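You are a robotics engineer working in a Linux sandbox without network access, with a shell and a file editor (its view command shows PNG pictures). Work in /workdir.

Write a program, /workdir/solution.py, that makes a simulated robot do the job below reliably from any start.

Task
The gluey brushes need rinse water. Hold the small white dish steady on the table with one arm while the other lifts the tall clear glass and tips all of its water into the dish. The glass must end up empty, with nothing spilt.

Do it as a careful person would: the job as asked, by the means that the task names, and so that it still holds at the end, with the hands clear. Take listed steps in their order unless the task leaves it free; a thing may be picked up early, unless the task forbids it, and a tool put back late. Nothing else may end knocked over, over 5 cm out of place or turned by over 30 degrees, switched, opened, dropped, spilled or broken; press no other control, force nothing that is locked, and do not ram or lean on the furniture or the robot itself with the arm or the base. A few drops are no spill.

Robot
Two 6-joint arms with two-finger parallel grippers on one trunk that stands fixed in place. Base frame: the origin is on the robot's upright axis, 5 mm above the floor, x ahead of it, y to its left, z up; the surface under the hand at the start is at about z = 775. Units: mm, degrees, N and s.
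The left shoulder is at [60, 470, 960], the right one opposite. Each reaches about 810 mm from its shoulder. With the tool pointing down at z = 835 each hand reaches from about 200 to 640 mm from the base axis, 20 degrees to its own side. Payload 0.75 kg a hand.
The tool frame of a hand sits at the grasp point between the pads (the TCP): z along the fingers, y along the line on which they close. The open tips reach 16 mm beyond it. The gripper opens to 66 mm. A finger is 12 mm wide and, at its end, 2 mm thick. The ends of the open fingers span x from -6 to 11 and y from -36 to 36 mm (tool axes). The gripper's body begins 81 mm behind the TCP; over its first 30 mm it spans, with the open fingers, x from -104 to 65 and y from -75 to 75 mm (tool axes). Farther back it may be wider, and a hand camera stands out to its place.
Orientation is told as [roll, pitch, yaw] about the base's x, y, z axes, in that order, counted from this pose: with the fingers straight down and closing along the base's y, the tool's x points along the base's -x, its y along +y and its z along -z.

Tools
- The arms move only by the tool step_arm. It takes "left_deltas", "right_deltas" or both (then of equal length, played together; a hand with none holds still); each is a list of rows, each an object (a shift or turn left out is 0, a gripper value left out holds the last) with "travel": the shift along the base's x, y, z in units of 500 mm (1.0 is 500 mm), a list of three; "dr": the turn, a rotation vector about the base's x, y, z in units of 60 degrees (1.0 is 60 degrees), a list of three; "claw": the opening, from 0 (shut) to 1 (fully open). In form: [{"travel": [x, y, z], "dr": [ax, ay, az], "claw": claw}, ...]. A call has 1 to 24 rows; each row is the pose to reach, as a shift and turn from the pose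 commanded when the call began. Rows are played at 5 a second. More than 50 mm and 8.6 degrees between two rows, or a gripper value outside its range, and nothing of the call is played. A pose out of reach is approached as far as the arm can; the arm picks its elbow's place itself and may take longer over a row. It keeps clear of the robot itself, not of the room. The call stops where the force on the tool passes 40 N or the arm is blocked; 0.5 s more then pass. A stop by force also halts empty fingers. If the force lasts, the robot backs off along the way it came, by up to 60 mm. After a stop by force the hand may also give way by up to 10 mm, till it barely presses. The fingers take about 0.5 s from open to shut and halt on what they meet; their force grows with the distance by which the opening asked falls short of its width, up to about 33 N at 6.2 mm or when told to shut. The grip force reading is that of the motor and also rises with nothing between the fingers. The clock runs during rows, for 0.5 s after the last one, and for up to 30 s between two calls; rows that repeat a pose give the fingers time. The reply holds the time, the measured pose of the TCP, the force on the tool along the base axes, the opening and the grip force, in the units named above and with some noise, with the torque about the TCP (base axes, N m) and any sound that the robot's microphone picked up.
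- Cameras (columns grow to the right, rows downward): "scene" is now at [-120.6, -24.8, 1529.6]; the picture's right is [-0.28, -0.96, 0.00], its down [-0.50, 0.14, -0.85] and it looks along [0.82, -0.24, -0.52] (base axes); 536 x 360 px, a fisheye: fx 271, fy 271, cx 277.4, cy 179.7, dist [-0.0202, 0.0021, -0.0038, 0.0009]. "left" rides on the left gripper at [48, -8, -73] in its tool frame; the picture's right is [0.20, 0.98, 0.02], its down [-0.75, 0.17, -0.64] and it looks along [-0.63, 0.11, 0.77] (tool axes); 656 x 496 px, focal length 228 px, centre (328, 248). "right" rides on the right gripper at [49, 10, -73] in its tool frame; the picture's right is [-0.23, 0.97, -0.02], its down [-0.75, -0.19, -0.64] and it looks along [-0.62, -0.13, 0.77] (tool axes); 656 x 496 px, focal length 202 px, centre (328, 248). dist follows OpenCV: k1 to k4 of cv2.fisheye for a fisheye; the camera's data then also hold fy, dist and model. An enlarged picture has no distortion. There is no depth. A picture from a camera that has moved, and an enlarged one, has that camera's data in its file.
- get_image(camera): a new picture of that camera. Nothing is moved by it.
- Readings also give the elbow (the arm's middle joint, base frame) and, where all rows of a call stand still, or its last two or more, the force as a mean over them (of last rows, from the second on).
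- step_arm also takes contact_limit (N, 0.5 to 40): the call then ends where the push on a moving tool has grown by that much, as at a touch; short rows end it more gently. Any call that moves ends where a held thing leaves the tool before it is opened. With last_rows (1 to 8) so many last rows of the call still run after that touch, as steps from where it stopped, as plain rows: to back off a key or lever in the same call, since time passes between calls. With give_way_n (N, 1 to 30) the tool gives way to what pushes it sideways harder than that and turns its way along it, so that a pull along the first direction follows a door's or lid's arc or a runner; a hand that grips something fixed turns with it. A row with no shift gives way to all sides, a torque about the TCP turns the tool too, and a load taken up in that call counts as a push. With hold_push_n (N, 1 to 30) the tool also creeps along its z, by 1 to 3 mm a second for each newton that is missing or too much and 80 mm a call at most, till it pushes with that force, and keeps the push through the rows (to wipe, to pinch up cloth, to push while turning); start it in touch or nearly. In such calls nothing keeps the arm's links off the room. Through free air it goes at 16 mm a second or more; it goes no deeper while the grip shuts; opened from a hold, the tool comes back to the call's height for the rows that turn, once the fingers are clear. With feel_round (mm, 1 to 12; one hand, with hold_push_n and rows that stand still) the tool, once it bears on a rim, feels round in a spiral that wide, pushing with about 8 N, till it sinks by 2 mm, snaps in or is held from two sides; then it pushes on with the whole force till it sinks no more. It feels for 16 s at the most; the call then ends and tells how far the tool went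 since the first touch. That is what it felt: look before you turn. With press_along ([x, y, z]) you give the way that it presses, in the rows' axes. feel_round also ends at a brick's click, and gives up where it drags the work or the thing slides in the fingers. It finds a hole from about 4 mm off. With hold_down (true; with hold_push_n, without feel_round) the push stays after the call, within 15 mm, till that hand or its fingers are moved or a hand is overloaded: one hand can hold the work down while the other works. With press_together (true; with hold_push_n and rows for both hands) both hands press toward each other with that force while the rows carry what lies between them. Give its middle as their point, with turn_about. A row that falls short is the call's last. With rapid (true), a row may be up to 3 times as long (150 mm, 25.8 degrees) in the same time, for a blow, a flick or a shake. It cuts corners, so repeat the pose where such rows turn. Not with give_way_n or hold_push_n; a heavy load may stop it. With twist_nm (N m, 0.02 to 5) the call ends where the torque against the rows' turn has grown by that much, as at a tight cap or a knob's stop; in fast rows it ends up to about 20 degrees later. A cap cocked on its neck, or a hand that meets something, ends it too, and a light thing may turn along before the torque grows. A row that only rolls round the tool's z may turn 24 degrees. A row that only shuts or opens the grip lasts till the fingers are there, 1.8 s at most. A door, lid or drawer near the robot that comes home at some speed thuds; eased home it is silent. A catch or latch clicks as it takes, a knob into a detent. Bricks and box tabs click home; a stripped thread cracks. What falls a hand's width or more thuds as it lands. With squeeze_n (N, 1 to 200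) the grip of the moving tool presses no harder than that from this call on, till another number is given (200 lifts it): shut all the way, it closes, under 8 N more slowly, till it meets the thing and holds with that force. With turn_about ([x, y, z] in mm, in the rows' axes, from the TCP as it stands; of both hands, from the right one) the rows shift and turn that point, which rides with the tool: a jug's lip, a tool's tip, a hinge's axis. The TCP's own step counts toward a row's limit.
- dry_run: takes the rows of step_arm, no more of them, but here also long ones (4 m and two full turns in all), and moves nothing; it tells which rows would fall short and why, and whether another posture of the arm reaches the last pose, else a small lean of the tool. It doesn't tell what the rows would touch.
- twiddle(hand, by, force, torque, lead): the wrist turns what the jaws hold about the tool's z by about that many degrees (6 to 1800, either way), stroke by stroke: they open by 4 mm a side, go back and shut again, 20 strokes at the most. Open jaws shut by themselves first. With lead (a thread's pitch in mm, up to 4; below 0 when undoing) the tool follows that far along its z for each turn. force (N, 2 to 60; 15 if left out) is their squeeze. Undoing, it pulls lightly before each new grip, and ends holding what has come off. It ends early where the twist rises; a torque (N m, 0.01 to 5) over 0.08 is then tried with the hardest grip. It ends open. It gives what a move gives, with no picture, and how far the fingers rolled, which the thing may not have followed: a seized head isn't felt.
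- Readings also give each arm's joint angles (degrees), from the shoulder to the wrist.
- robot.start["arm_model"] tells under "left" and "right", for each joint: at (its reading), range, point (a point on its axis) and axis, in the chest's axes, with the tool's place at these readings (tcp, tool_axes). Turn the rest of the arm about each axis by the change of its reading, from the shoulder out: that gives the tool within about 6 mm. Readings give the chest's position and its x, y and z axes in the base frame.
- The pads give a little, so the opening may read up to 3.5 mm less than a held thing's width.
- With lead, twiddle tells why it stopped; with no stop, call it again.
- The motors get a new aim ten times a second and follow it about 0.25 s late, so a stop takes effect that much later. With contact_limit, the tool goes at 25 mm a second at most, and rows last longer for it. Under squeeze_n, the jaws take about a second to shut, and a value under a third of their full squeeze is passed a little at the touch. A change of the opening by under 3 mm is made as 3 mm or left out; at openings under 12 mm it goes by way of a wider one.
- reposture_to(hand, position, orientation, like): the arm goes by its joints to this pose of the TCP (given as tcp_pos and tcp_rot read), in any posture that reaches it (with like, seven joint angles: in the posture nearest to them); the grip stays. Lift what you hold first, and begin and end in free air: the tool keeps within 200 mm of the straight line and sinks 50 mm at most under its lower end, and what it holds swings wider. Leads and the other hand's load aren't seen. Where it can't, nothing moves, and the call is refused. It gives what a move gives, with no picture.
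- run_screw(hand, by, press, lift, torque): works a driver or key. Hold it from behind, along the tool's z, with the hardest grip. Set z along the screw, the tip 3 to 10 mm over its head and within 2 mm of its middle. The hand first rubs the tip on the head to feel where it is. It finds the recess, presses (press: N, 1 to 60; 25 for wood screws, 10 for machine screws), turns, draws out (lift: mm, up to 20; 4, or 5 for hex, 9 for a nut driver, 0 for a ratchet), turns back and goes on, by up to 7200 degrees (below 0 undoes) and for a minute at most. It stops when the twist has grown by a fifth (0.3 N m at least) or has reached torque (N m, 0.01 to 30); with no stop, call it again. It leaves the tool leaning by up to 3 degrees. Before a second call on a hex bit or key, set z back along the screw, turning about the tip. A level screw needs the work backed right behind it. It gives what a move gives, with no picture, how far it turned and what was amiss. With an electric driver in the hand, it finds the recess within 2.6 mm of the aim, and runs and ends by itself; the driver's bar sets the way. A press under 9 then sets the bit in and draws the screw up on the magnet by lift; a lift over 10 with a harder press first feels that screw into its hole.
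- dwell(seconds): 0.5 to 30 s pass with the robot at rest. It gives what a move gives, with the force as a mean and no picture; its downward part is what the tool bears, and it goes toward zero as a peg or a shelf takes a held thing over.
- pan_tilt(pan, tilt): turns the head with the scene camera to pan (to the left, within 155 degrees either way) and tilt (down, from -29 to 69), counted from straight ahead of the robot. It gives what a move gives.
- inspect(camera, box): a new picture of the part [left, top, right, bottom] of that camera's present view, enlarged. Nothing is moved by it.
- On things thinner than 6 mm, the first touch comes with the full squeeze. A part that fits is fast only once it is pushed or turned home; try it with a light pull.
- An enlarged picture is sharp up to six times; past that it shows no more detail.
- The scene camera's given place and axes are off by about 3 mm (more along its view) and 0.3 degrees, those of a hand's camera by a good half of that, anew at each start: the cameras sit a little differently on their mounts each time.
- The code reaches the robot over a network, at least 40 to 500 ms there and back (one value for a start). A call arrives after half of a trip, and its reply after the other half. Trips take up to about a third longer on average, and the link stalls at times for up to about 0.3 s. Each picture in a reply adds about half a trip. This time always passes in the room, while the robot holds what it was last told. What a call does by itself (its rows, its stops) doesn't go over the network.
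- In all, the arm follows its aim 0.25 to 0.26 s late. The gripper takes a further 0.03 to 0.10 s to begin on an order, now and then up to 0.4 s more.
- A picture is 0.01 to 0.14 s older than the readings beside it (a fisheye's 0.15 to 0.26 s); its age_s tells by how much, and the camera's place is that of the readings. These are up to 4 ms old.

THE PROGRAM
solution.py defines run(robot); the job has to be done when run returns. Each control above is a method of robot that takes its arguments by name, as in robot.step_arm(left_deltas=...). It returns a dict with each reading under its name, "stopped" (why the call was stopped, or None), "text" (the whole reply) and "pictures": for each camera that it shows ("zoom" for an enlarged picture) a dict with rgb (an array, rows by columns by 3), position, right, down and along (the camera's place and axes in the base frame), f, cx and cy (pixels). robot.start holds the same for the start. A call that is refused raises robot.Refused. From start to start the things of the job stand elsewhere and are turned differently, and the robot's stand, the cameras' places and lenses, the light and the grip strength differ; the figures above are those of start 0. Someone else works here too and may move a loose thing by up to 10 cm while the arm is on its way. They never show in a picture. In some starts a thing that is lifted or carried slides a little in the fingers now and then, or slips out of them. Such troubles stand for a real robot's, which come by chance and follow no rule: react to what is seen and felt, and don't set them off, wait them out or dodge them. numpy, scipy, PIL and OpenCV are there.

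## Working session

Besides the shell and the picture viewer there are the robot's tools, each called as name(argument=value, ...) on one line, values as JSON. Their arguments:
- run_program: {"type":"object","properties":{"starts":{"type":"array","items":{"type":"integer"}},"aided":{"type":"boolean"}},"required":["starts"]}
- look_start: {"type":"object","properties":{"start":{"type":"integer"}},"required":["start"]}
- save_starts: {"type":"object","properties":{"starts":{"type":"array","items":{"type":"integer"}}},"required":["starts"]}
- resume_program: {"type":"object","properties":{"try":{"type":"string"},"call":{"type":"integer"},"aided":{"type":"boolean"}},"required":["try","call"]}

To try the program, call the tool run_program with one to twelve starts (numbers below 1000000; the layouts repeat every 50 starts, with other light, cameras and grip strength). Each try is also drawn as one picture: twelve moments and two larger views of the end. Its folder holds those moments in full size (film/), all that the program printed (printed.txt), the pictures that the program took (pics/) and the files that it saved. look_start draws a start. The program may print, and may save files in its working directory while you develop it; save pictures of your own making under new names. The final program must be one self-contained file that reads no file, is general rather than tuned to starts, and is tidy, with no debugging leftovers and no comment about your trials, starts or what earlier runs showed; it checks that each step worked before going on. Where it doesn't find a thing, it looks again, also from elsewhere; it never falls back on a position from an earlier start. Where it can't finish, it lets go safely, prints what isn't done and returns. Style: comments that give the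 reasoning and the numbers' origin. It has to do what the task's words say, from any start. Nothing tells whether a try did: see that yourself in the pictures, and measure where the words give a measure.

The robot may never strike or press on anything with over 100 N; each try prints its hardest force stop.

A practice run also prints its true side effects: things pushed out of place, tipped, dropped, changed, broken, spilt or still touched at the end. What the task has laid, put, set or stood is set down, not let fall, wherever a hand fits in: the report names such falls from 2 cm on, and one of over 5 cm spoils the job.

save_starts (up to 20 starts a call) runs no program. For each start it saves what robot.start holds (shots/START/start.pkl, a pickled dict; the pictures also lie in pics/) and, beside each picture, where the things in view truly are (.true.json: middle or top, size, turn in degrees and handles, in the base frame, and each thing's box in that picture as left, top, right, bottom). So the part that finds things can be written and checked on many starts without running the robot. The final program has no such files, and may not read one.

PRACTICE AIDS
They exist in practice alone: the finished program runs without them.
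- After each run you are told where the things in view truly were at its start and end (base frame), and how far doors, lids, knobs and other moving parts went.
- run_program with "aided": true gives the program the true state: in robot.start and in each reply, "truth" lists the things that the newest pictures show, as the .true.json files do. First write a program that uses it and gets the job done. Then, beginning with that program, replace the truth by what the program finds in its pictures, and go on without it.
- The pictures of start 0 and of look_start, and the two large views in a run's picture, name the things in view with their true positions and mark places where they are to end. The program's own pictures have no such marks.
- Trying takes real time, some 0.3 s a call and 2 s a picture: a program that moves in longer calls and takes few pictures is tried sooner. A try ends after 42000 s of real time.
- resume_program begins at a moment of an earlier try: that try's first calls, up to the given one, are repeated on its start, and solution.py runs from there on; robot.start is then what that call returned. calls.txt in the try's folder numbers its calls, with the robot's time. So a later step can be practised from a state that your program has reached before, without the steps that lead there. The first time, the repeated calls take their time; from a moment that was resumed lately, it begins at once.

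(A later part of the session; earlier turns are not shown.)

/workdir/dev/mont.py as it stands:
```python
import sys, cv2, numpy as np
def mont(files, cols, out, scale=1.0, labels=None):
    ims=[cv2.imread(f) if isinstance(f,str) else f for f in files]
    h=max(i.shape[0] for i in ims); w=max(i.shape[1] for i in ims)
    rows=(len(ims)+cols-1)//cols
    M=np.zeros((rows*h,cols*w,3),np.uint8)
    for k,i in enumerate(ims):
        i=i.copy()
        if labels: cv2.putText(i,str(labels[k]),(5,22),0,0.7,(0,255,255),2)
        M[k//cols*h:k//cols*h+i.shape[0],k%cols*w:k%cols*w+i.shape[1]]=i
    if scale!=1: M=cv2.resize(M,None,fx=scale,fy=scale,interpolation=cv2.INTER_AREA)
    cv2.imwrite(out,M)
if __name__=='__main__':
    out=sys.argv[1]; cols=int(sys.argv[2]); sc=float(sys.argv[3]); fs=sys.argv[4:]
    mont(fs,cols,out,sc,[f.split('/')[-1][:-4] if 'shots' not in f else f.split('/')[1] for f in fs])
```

View /workdir/dev/m1.png

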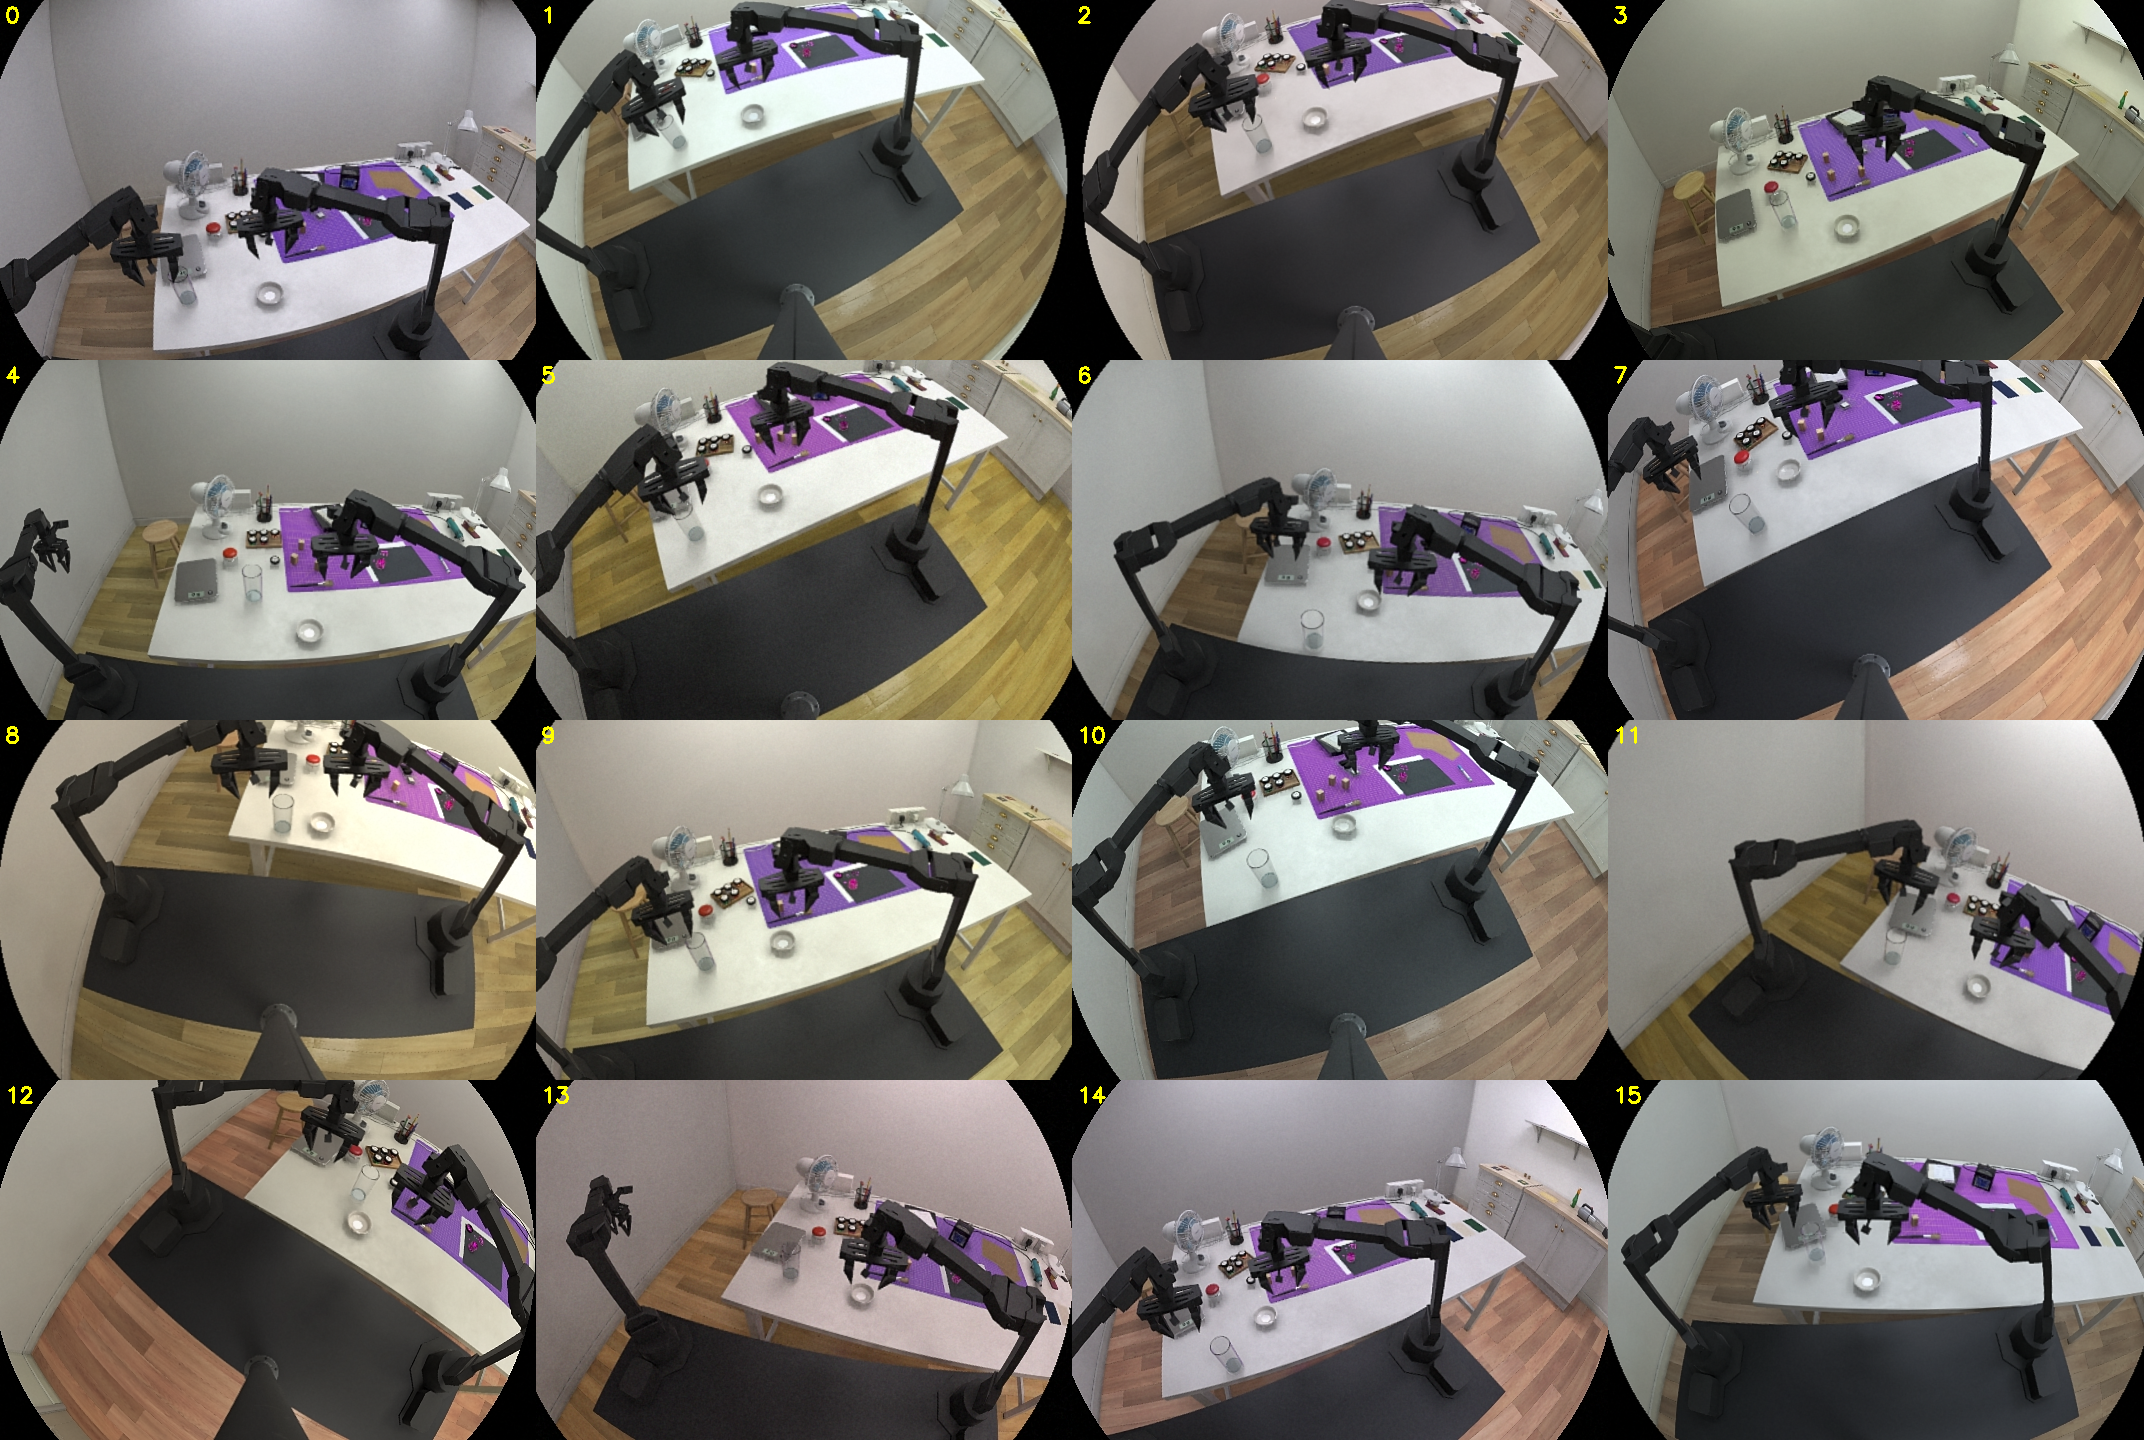

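View /workdir/dev/m2.png

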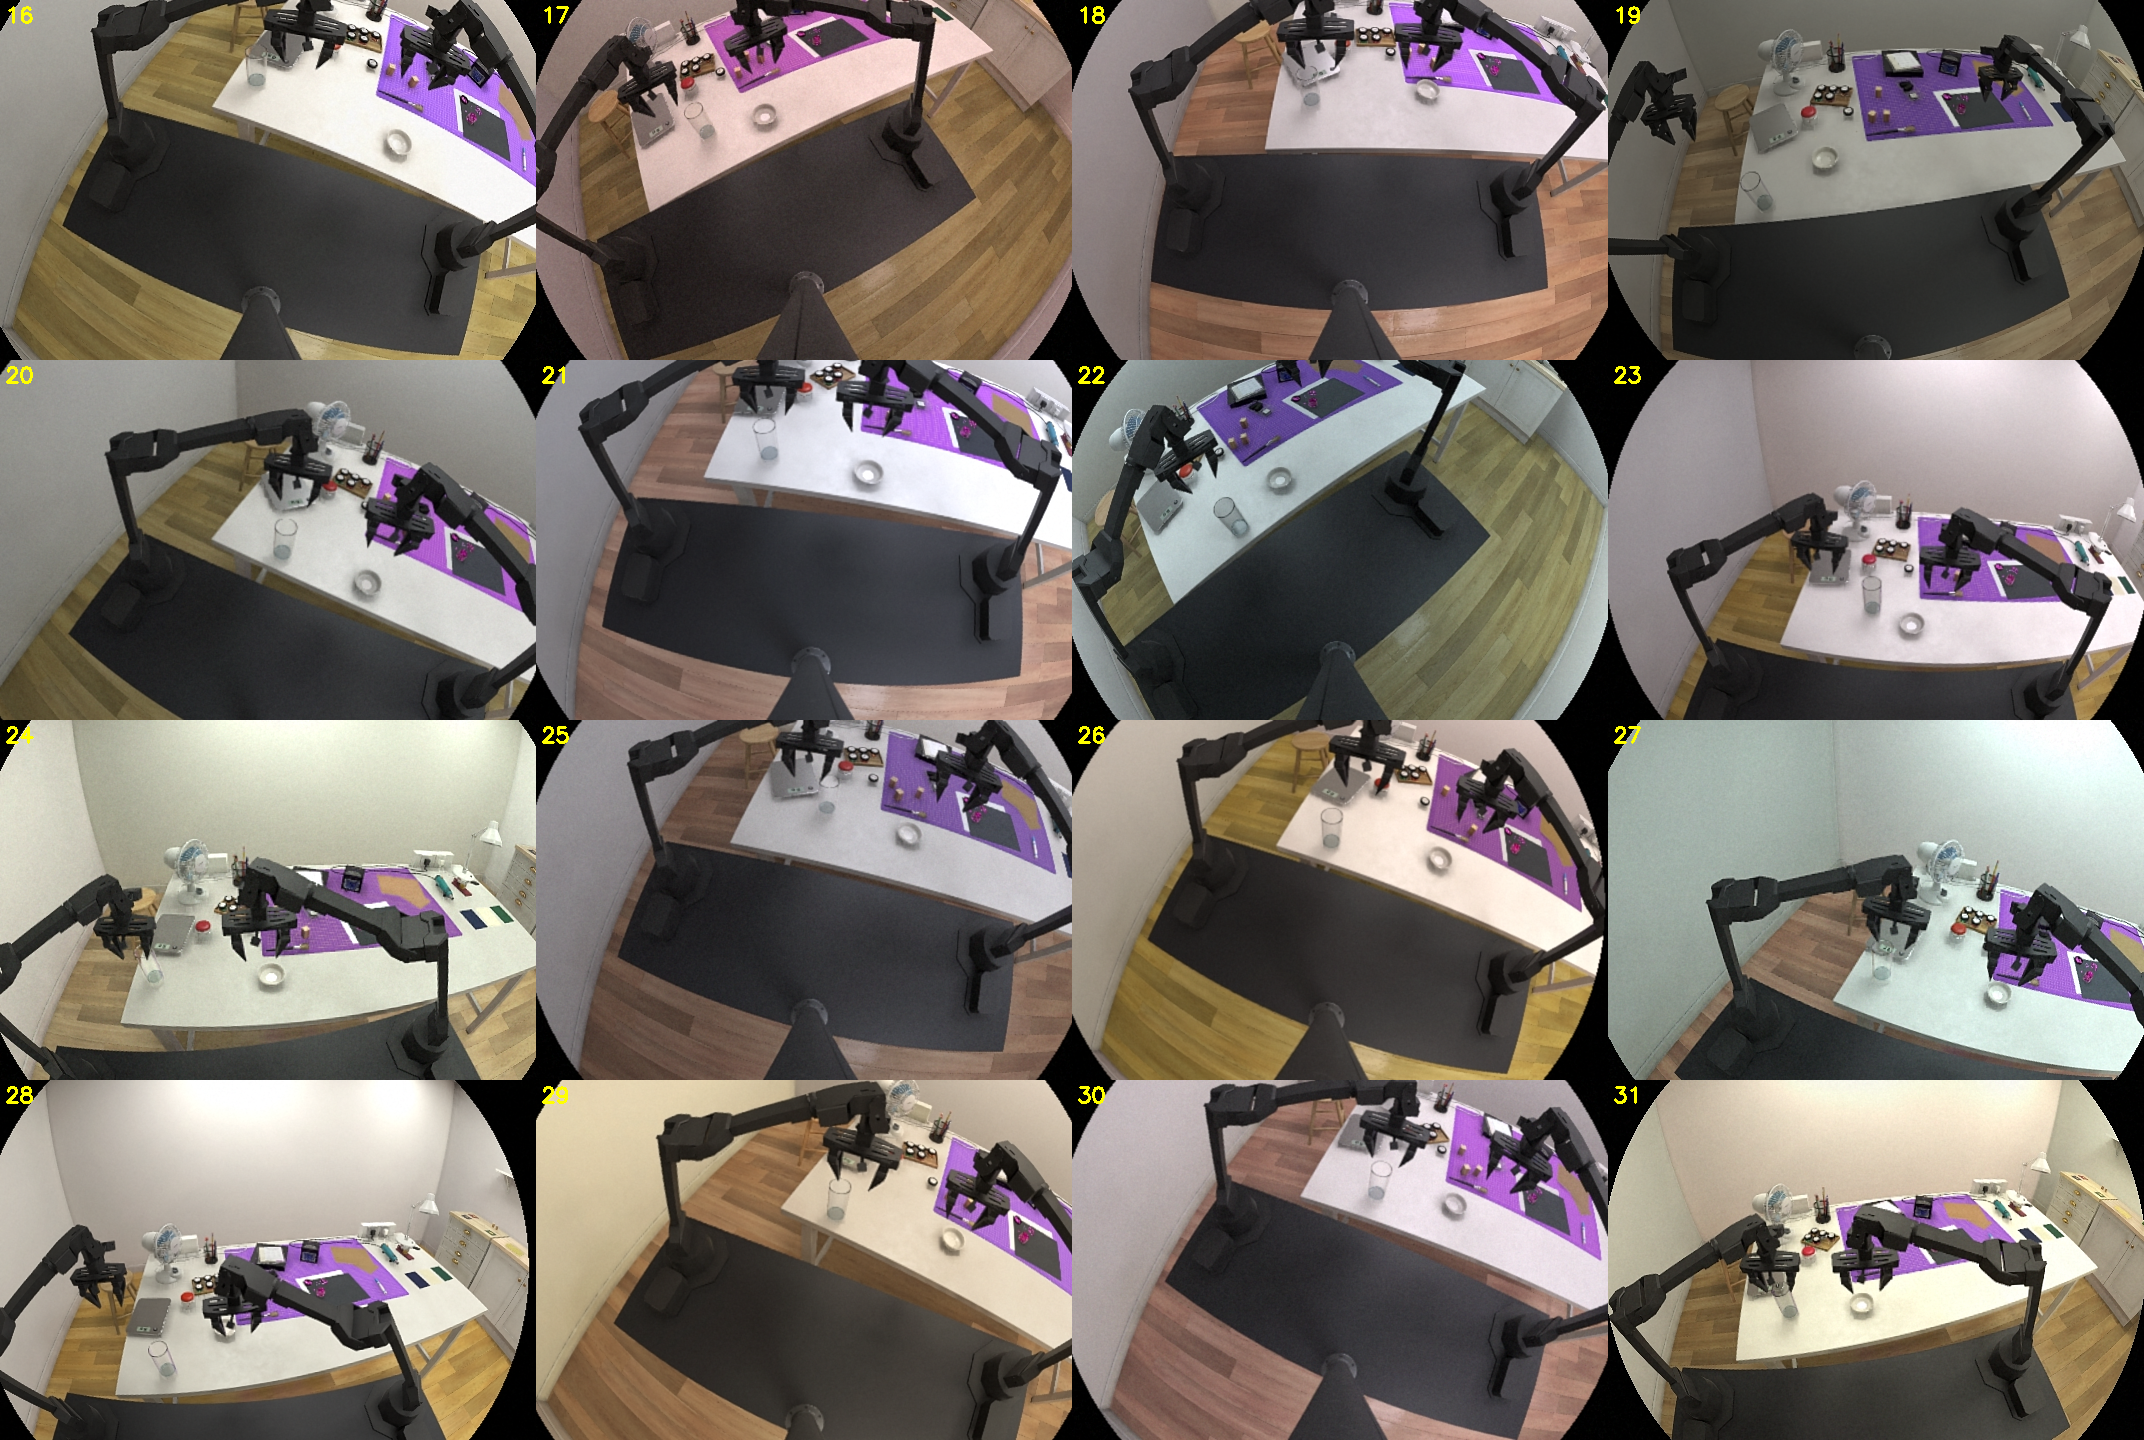

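View /workdir/dev/m3.png

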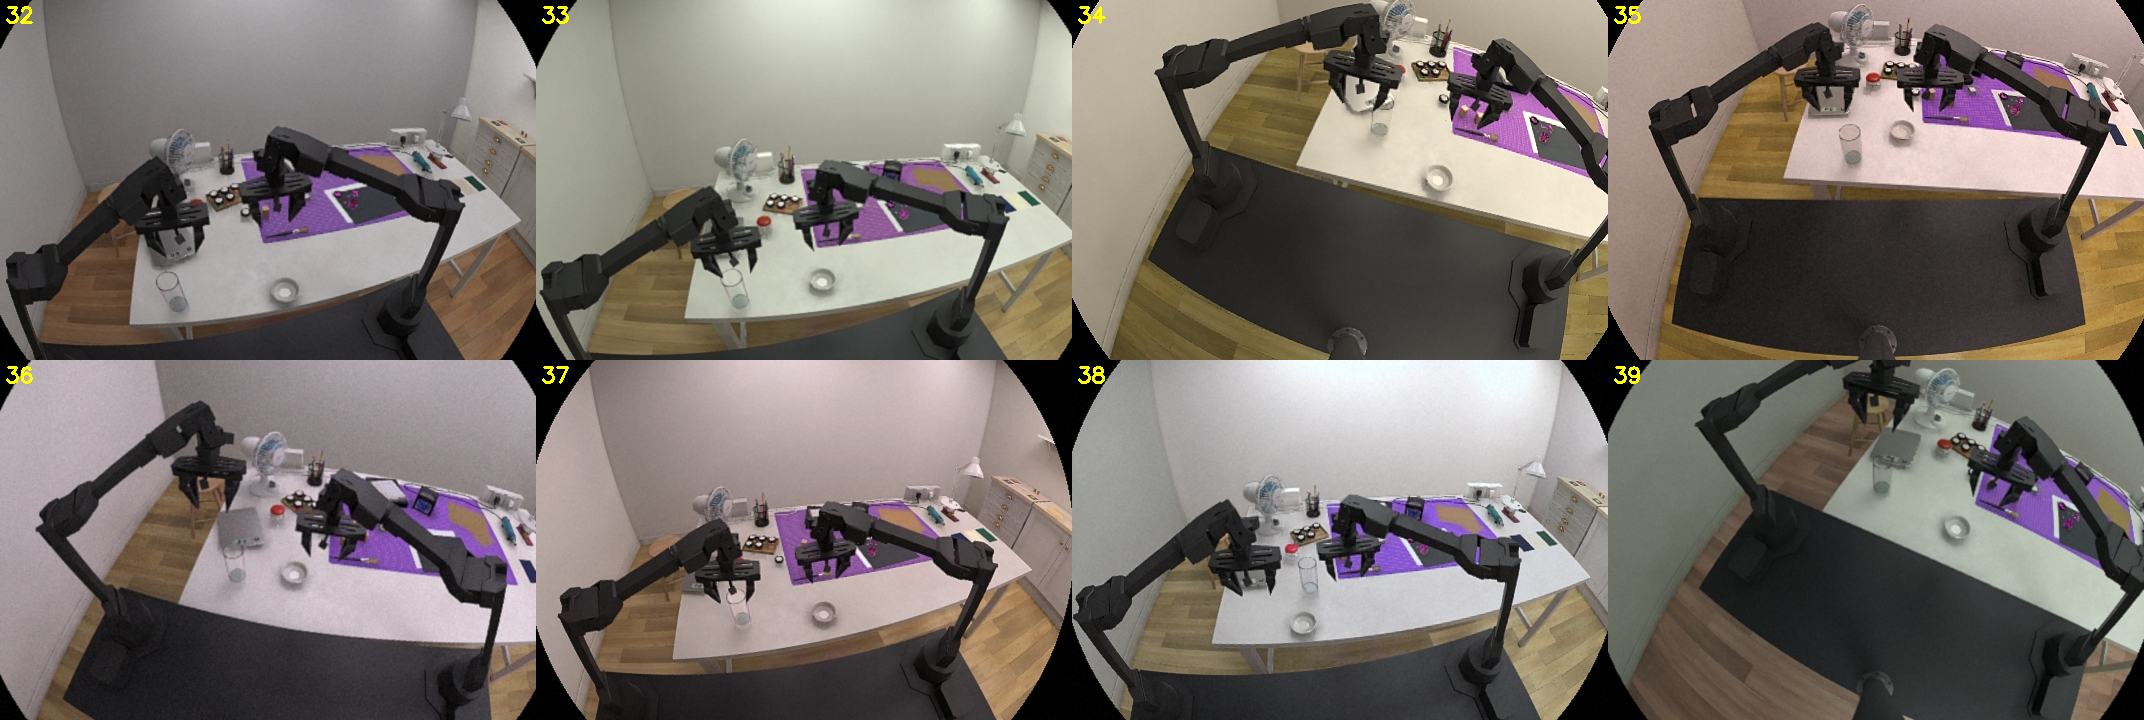

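```bash
cd /workdir && cat > solution.py <<'E'
import numpy as np, pickle, cv2
from scipy.spatial.transform import Rotation as Rot
R0=np.diag([-1.,1,-1])
def rotm(rpy): return Rot.from_euler('xyz',rpy,degrees=True).as_matrix()@R0
def proj(p,X):
    X=np.atleast_2d(X)-p['position']; c=np.stack([X@p['right'],X@p['down'],X@p['along']],1)
    if p.get('model')=='fisheye':
        r=np.hypot(c[:,0],c[:,1]); t=np.arctan2(r,c[:,2]); k=p['dist']
        td=t*(1+k[0]*t**2+k[1]*t**4+k[2]*t**6+k[3]*t**8); s=td/r
    else: s=1/c[:,2]
    return np.stack([p['cx']+p['f']*c[:,0]*s,p['cy']+p['f']*c[:,1]*s],1)
def tool(az,pitch,roll=0):
    return (Rot.from_euler('z',az,degrees=True)*Rot.from_euler('y',pitch-90,degrees=True)).as_matrix()@R0@Rot.from_euler('z',roll,degrees=True).as_matrix()
def run(robot):
    log=[robot.start]; S=dict(robot.start)
    def call(n,**k):
        r=getattr(robot,n)(**k); log.append(r); S.update(r); print('##',n,list(r.get('pictures',{})), r['stopped']); print(r['text']); return r
    def go(h,p,R,claw=None):
        p0=np.array(S[h+'_tcp_pos']); Rr=rotm(S[h+'_tcp_rot'])
        d=np.array(p)-p0; w=Rot.from_matrix(R@Rr.T).as_rotvec(degrees=True)
        n=int(max(np.linalg.norm(d)/35,np.linalg.norm(w)/7))+1
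        rows=[{'travel':list(d*(i+1)/n/500),'dr':list(w*(i+1)/n/60)} for i in range(n)]
        if claw is not None:
            for r in rows: r['claw']=claw
        r=call('step_arm',**{h+'_deltas':rows+rows[-1:]})
        print('ERR',np.array(S[h+'_tcp_pos'])-p,Rot.from_matrix(rotm(S[h+'_tcp_rot'])@R.T).as_rotvec(degrees=True))
    T={t['name']:t for t in robot.start['truth']} if isinstance(robot.start['truth'],list) else {t['name']:t for t in robot.start['truth']['things']}
    print(robot.start['truth'])
    g=np.array(T['tall glass']['centre']); d=np.array(T['small dish']['centre'])
    go('left',[300,400,1080],tool(-20,70))
    go('right',[300,-400,1080],tool(20,70))
    r=call('pan_tilt',pan=0,tilt=52)
    r=call('get_image',camera='scene'); p=r['pictures']['scene']
    for X,h in ((g,45),(d,30),((g+d)/2,90)):
        u,v=proj(p,X)[0]
        r=call('inspect',camera='scene',box=[int(u-h),int(v-h),int(u+h),int(v+h)])
        print({k:(v.shape if k=='rgb' else v) for k,v in r['pictures']['zoom'].items()})
    az=np.degrees(np.arctan2(g[1]-470,g[0]-60))
    R=tool(az,25)
    go('left',g-R[:,2]*130+[0,0,60],R)
    go('left',g-R[:,2]*100,R)
    go('left',g-R[:,2]*60,R)
    r=call('inspect',camera='left',box=[200,80,460,340])
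    print({k:(v.shape if k=='rgb' else v) for k,v in r['pictures']['zoom'].items()})
    R=Rot.from_euler('x',25,degrees=True).as_matrix()@R0
    go('right',d+[0,-40,0]-R[:,2]*140,R)
    go('right',d+[0,-40,0]-R[:,2]*70,R)
    r=call('dry_run',left_deltas=[{'travel':[0,0,0.2]},{'travel':[2,0,0.2]}]); print(r.keys())
    pickle.dump(log,open('log.pkl','wb'))
E
```

```text
(no output)
```

run_program(starts=[0], aided=true)

```text
start 0: the program ran to its end; ended at 20 s after 14 calls; force stops 0; side effects: none; picture: runs/003_start0/film.png
truly, at the start (base frame, mm): tall glass middle [410.0, 122.0, 850.0], turned -63.0 degrees; small dish middle [373.0, -145.0, 790.0], turned 79.0 degrees; soft mop brush middle [528.0, -324.0, 783.0], turned -170.0 degrees; heart stamp middle [595.0, -290.0, 799.0], turned -149.0 degrees; jar lid middle [660.0, -193.0, 798.0], turned -65.0 degrees
truly, at the end (base frame, mm): tall glass middle [410.0, 122.0, 850.0], turned -63.0 degrees; small dish middle [373.0, -145.0, 790.0], turned 79.0 degrees; kitchen scale tare button middle [534.0, 77.0, 794.0], slid to -0.0 (shut 0.0, open 2.0); soft mop brush middle [528.0, -324.0, 783.0], turned -170.0 degrees; heart stamp middle [595.0, -290.0, 799.0], turned -149.0 degrees; kitchen scale middle [614.0, 141.0, 784.0], turned -84.0 degrees; jar lid middle [660.0, -193.0, 798.0], turned -65.0 degrees; empty jar middle [660.0, -193.0, 788.0], turned -65.0 degrees; ring stamp middle [645.0, -355.0, 799.0], turned -20.0 degrees; star stamp middle [709.0, -266.0, 799.0], turned -40.0 degrees; dial middle [710.0, -1.0, 823.0], turned to 0.0 degrees (shut 0.0, open 355.0); kitchen timer middle [710.0, -1.0, 792.0], turned -61.0 degrees; jar lid middle [742.0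, -140.0, 802.0], turned -32.0 degrees; jar lid middle [742.0, -88.0, 802.0], turned -57.0 degrees; wooden jar tray middle [769.0, -140.0, 784.0], turned -90.0 degrees; mini stamp pad middle [712.0, -465.0, 786.0], turned -81.0 degrees
truly, parts that move: kitchen scale tare button slides from 0 (shut) to 2 (open) mm: -0 at the start, -0 to -0 on the way, -0 at the end; dial turns from 0 (shut) to 355 (open) degrees: 0 at the start, 0 to 0 on the way, 0 at the end
est axes: [[1.0, 0.0, 0.0], [0.0, 1.0, 0.0], [0.0, 0.0, 1.0]]
head pan, tilt: [0.0, 51.9]
ERR [-0.33859949 -0.84104965  0.3429043 ] [-0.06006075  0.05947225  0.05456756]
## inspect ['zoom'] None
1.91 times; it has an f, cx and cy of its own
{'position': array([302.5, 214.6, 861.4]), 'right': array([ 0.6428,  0.7414, -0.1929]), 'down': array([-0.0712,  0.3085,  0.9485]), 'along': array([ 0.7627, -0.5959,  0.2511]), 'f': 434.2, 'cx': 324.2, 'cy': 320.5, 'age_s': 0.024, 'rgb': (496, 656, 3)}
## step_arm [] None
time: 17.9
left_tcp_pos: [371.2, 159.5, 875.4]
left_tcp_rot: [-0.2, -65.0, -44.6]
left_ft_force: [-6.7, 8.1, 8.7]
left_ft_torque: [0.31, 0.3, -0.07]
left_opening: 65.9
left_gripper_force: 0.0
left_joint angles: [45.0, 15.2, 0.0, 140.7, 0.2, -40.8, 0.0]
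left_elbow: [156.0, 374.0, 1234.0]
right_tcp_pos: [366.0, -248.7, 916.2]
right_tcp_rot: [24.4, -0.5, -0.2]
right_ft_force: [-12.0, -6.7, -0.3]
right_ft_torque: [-0.18, 0.32, 0.28]
right_opening: 65.9
right_gripper_force: 0.0
right_joint angles: [24.5, 3.8, 0.0, 117.9, 28.6, 51.0, 7.8]
right_elbow: [132.0, -437.1, 1255.1]
right joints allow a turn about the tool's z of: [160.0, -180.0]
chest position: [0.0, -0.0, 960.0]
chest axes: [[1.0, 0.0, 0.0], [0.0, 1.0, 0.0], [0.0, 0.0, 1.0]]
head pan, tilt: [0.0, 51.9]
ERR [-7.         -4.53344336 -0.68309019] [-0.60086825 -0.49894774 -0.2026149 ]
## step_arm [] None
time: 19.5
left_tcp_pos: [371.2, 159.5, 875.4]
left_tcp_rot: [-0.2, -65.0, -44.6]
left_ft_force: [-6.5, 8.1, 8.5]
left_ft_torque: [0.33, 0.29, -0.1]
left_opening: 65.9
left_gripper_force: 0.1
left_joint angles: [45.0, 15.2, 0.0, 140.7, 0.2, -40.8, 0.0]
left_elbow: [156.0, 374.0, 1234.0]
right_tcp_pos: [373.6, -214.8, 853.8]
right_tcp_rot: [25.2, 0.3, -0.3]
right_ft_force: [-12.0, -6.9, 3.6]
right_ft_torque: [-0.06, 0.34, 0.26]
right_opening: 65.9
right_gripper_force: 0.0
right_joint angles: [28.5, 14.8, 0.0, 117.1, 34.9, 41.1, 3.5]
right_elbow: [178.0, -406.1, 1235.2]
right joints allow a turn about the tool's z of: [170.0, -180.0]
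chest position: [0.0, -0.0, 960.0]
chest axes: [[1.0, 0.0, 0.0], [0.0, 1.0, 0.0], [0.0, 0.0, 1.0]]
head pan, tilt: [0.0, 51.9]
ERR [ 0.6        -0.21672168  0.35845491] [ 0.20078448  0.29947541 -0.30052261]
## dry_run [] None
left hand would fall short: row 2 (row 2: joint 2 at its end (1 is at the shoulder); short by 617.0 mm and 0.0 degrees; no clear posture reaches the last pose from here)
dict_keys(['stopped', 'text', 'left hand would fall short', 'truth', 'pictures'])
```

```bash
cd /workdir && ls -R runs/003_start0 && cat runs/003_start0/calls.txt | cut -c1-200 && grep -E "^(##|ERR|\{|\[)" runs/003_start0/printed.txt | cut -c1-400; sed -n 1,30p runs/003_start0/printed.txt | cut -c1-300
```

```text
runs/003_start0:
calls.txt
film
film.png
log.pkl
pics
printed.txt
solution.py

runs/003_start0/film:
00_0s.png
01_0s.png
02_5s.png
03_5s.png
04_7s.png
05_7s.png
06_13s.png
07_13s.png
08_20s.png
09_20s.png
10_20s.png
11_20s.png

runs/003_start0/pics:
000_left.json
000_left.png
000_right.json
000_right.png
000_scene.json
000_scene.png
005_scene.json
005_scene.png
006_zoom.json
006_zoom.png
007_zoom.json
007_zoom.png
008_zoom.json
008_zoom.png
013_zoom.json
013_zoom.png
1 2.5 s step_arm
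2 5.2 s step_arm
3 6.7 s pan_tilt
4 7.1 s get_image
5 7.7 s inspect
6 8.3 s inspect
7 8.8 s inspect
8 11.8 s step_arm
9 13.5 s step_arm
10 14.9 s step_arm
11 15.2 s inspect
12 17.9 s step_arm
13 19.5 s step_arm
14 19.9 s dry_run
[{'name': 'tall glass', 'centre': [410.0, 122.0, 850.0], 'size': [64.0, 62.0, 150.0], 'yaw': -63.0, 'tilt': 0, 'foot_top_z': [775.0, 925.0]}, {'name': 'small dish', 'centre': [373.0, -145.0, 790.0], 'size': [90.0, 88.0, 29.0], 'yaw': 79.0, 'tilt': 0, 'foot_top_z': [775.0, 804.0]}, {'name': 'soft mop brush', 'centre': [528.0, -324.0, 783.0], 'size': [15.0, 28.0, 166.0], 'yaw': -170.0, 'tilt': 89, '
## step_arm [] None
ERR [ 1.4 -0.2  1.7] [-0.45521094  1.22983912 -0.30042999]
## step_arm [] None
ERR [1.5 0.7 4.1] [0.53716211 0.72689153 0.17033631]
## pan_tilt [] None
## get_image ['scene'] None
## inspect ['zoom'] None
{'position': array([-131.8,    0. , 1499.6]), 'right': array([ 6.e-04, -1.e+00,  0.e+00]), 'down': array([-7.870e-01, -5.000e-04, -6.169e-01]), 'along': array([ 6.169e-01,  4.000e-04, -7.870e-01]), 'f': 1540.3, 'cx': 503.9, 'cy': 320.8, 'age_s': 0.19, 'rgb': (536, 536, 3)}
## inspect ['zoom'] None
{'position': array([-131.8,    0. , 1499.6]), 'right': array([ 6.e-04, -1.e+00,  0.e+00]), 'down': array([-7.870e-01, -5.000e-04, -6.169e-01]), 'along': array([ 6.169e-01,  4.000e-04, -7.870e-01]), 'f': 1999.5, 'cx': -71.5, 'cy': 173.3, 'age_s': 0.209, 'rgb': (536, 536, 3)}
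## inspect ['zoom'] None
{'position': array([-131.8,    0. , 1499.6]), 'right': array([ 6.e-04, -1.e+00,  0.e+00]), 'down': array([-7.870e-01, -5.000e-04, -6.169e-01]), 'along': array([ 6.169e-01,  4.000e-04, -7.870e-01]), 'f': 740.0, 'cx': 256.2, 'cy': 260.4, 'age_s': 0.217, 'rgb': (536, 536, 3)}
## step_arm [] None
ERR [-0.3502989   3.32772576  5.45962597] [-0.74368362 -1.09457588  0.28247892]
## step_arm [] None
ERR [-4.93099915  2.09825058 -4.16182617] [ 0.38587882  0.8827487  -0.08656175]
## step_arm [] None
ERR [-0.33859949 -0.84104965  0.3429043 ] [-0.06006075  0.05947225  0.05456756]
## inspect ['zoom'] None
{'position': array([302.5, 214.6, 861.4]), 'right': array([ 0.6428,  0.7414, -0.1929]), 'down': array([-0.0712,  0.3085,  0.9485]), 'along': array([ 0.7627, -0.5959,  0.2511]), 'f': 434.2, 'cx': 324.2, 'cy': 320.5, 'age_s': 0.024, 'rgb': (496, 656, 3)}
## step_arm [] None
ERR [-7.         -4.53344336 -0.68309019] [-0.60086825 -0.49894774 -0.2026149 ]
## step_arm [] None
ERR [ 0.6        -0.21672168  0.35845491] [ 0.20078448  0.29947541 -0.30052261]
## dry_run [] None
[{'name': 'tall glass', 'centre': [410.0, 122.0, 850.0], 'size': [64.0, 62.0, 150.0], 'yaw': -63.0, 'tilt': 0, 'foot_top_z': [775.0, 925.0]}, {'name': 'small dish', 'centre': [373.0, -145.0, 790.0], 'size': [90.0, 88.0, 29.0], 'yaw': 79.0, 'tilt': 0, 'foot_top_z': [775.0, 804.0]}, {'name': 'soft mop
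## step_arm [] None
time: 2.5
left_tcp_pos: [301.4, 399.8, 1081.7]
left_tcp_rot: [-0.9, -19.0, -20.0]
left_ft_force: [11.5, -4.5, 7.9]
left_ft_torque: [0.19, 0.4, 0.01]
left_opening: 65.9
left_gripper_force: 0.0
left_joint angles: [13.9, -32.7, 0.0, 117.8, 3.0, 76.2, -6.5]
left_elbow: [-48.9, 497.0, 1245.0]
right_tcp_pos: [325.6, -139.0, 1049.0]
right_tcp_rot: [-0.5, 0.5, 0.1]
right_ft_force: [-2.6, -2.7, -1.9]
right_ft_torque: [0.18, -0.04, 0.02]
right_opening: 65.9
right_gripper_force: 0.1
right_joint angles: [51.2, 13.3, 0.0, 74.7, 0.1, 92.7, 51.1]
right_elbow: [139.9, -370.9, 1238.0]
left joints allow a turn about the tool's z of: [160.0, -180.0]
chest position: [0.0, -0.0, 960.0]
chest axes: [[1.0, 0.0, 0.0], [0.0, 1.0, 0.0], [0.0, 0.0, 1.0]]
head pan, tilt: [-16.0, 31.3]
ERR [ 1.4 -0.2  1.7] [-0.45521094  1.22983912 -0.30042999]
## step_arm [] None
time: 5.2
left_tcp_pos: [301.4, 399.8, 1081.7]
left_tcp_rot: [-1.0, -19.0, -20.0]
left_ft_force: [10.4, -4.3, 9.3]
left_ft_torque: [0.17, 0.39, 0.05]
```

View /workdir/runs/003_start0/film.png

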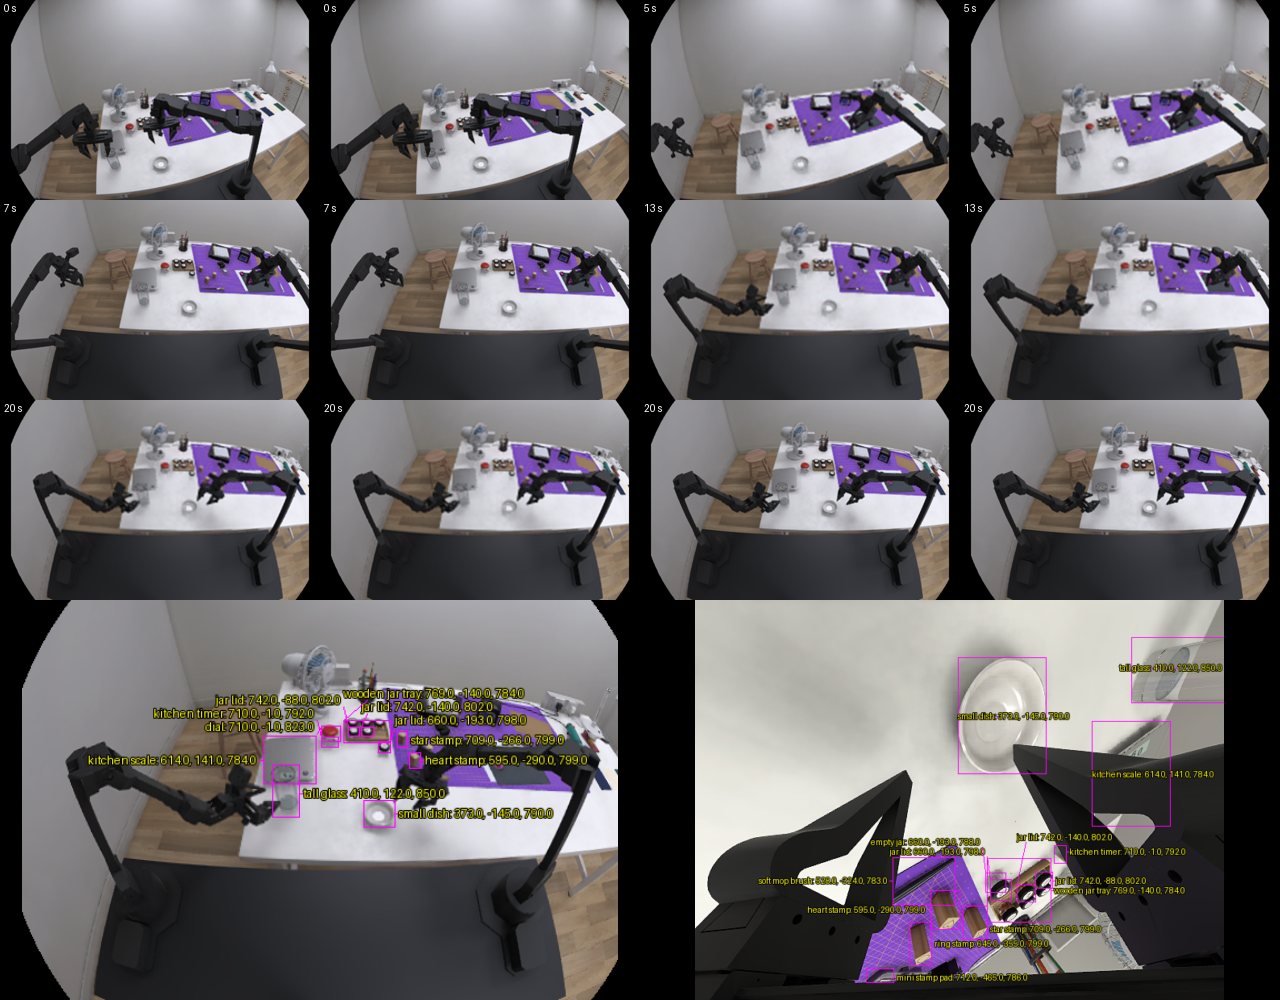

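```bash
cd /workdir && python3 dev/mont.py dev/m1.png 2 1 runs/003_start0/pics/0{06,07,08,13}_zoom.png
```

```text
(no output)
```

View /workdir/dev/m1.png

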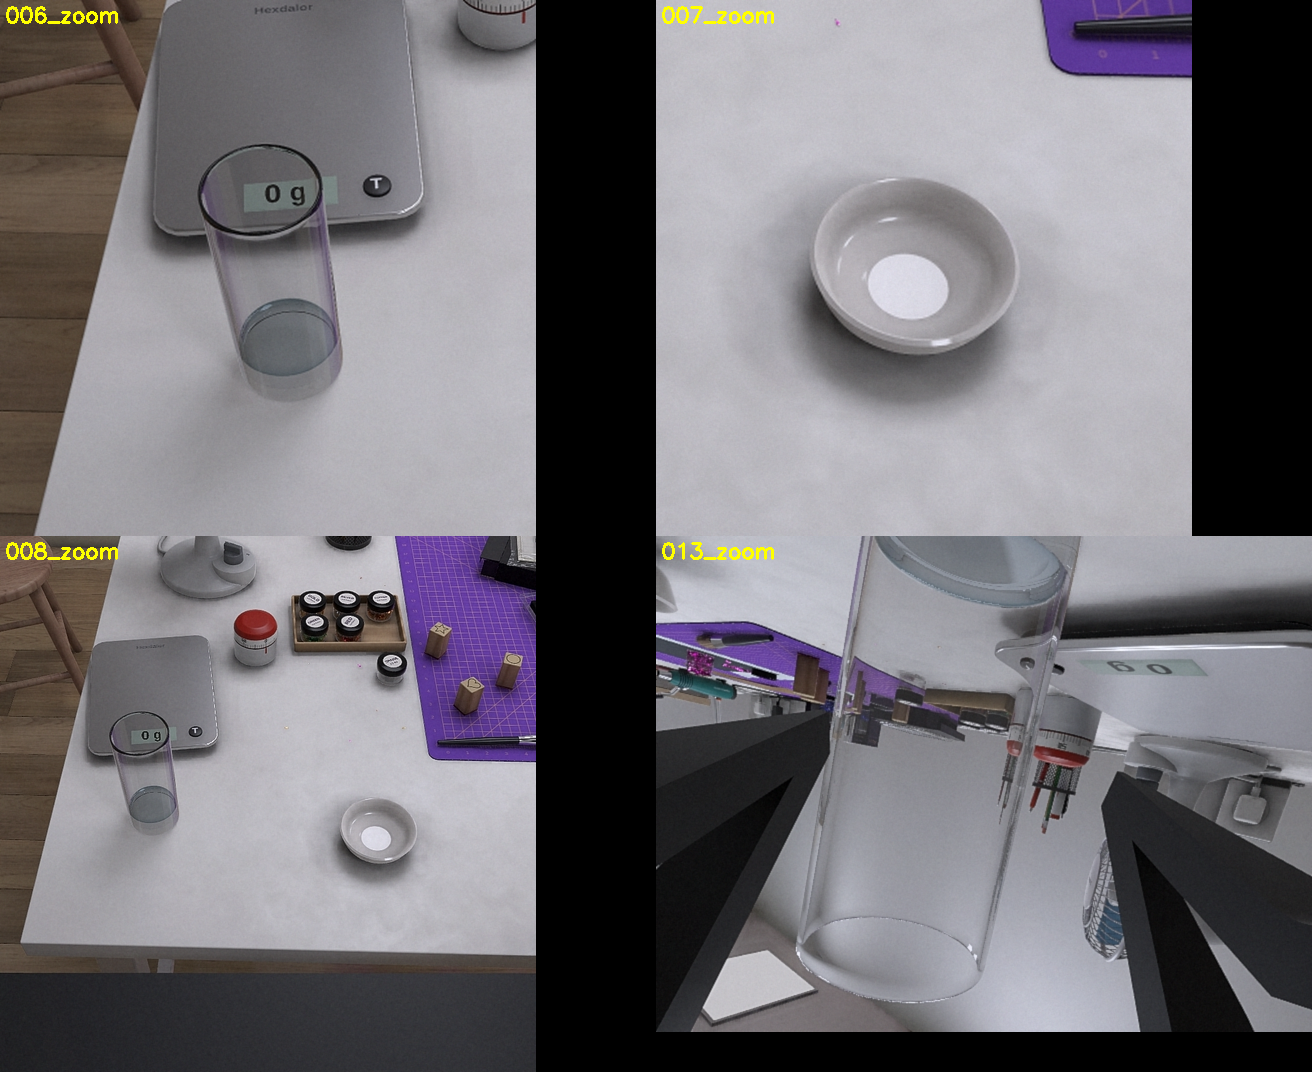

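```bash
cd /workdir && cat > dev/lib.py <<'E'
import numpy as np, pickle, cv2, json
from scipy.spatial.transform import Rotation as Rot
R0=np.diag([-1.,1,-1])
def rotm(rpy): return Rot.from_euler('xyz',rpy,degrees=True).as_matrix()@R0
def proj(p,X):
    X=np.atleast_2d(X)-p['position']; c=np.stack([X@p['right'],X@p['down'],X@p['along']],1)
    if p.get('model')=='fisheye':
        r=np.hypot(c[:,0],c[:,1]); t=np.arctan2(r,c[:,2]); k=p['dist']
        td=t*(1+k[0]*t**2+k[1]*t**4+k[2]*t**6+k[3]*t**8); s=td/r
    else: s=1/c[:,2]
    return np.stack([p['cx']+p['f']*c[:,0]*s,p['cy']+p['f']*c[:,1]*s],1)
def ray(p,uv):
    uv=np.atleast_2d(uv).astype(float)
    d=((uv[:,0]-p['cx'])/p['f'])[:,None]*p['right']+((uv[:,1]-p['cy'])/p['f'])[:,None]*p['down']+p['along']
    return d/np.linalg.norm(d,axis=1,keepdims=True)
def onplane(p,uv,z):
    d=ray(p,uv); return p['position']+d*((z-p['position'][2])/d[:,2])[:,None]
def circ(c,r,n=90):
    a=np.linspace(0,2*np.pi,n,endpoint=False); return np.array(c)+r*np.stack([np.cos(a),np.sin(a),0*a],1)
def tool(az,pitch,roll=0):
    return (Rot.from_euler('z',az,degrees=True)*Rot.from_euler('y',pitch-90,degrees=True)).as_matrix()@R0@Rot.from_euler('z',roll,degrees=True).as_matrix()
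E
cat > dev/a.py <<'E'
from lib import *
L=pickle.load(open('../runs/003_start0/log.pkl','rb'))
p=L[5]['pictures']['zoom']; q=L[6]['pictures']['zoom']
def crop(p,x0,y0,x1,y1,s):
    im=cv2.resize(p['rgb'][y0:y1,x0:x1,::-1],None,fx=s,fy=s,interpolation=cv2.INTER_CUBIC)
    for x in range((x0//20+1)*20,x1,20): cv2.line(im,((x-x0)*s,0),((x-x0)*s,8),(0,0,255)); cv2.putText(im,str(x),((x-x0)*s-12,20),0,0.4,(0,0,255))
    for y in range((y0//20+1)*20,y1,20): cv2.line(im,(0,(y-y0)*s),(8,(y-y0)*s),(0,0,255)); cv2.putText(im,str(y),(10,(y-y0)*s+4),0,0.4,(0,0,255))
    return im
a=crop(p,180,130,370,420,4); b=crop(q,130,120,390,410,4)
cv2.imwrite('m1.png',np.hstack([a,b]))
print(proj(p,[[410,122,925],[410,122,775]]),proj(q,[[373,-145,804],[373,-145,775]]))
E
cd dev && python3 a.py
```

```text
[[265.60760247 179.81842829]
 [296.70655771 355.79028279]] [[266.80505747 247.59651132]
 [258.04709505 286.24790746]]
```

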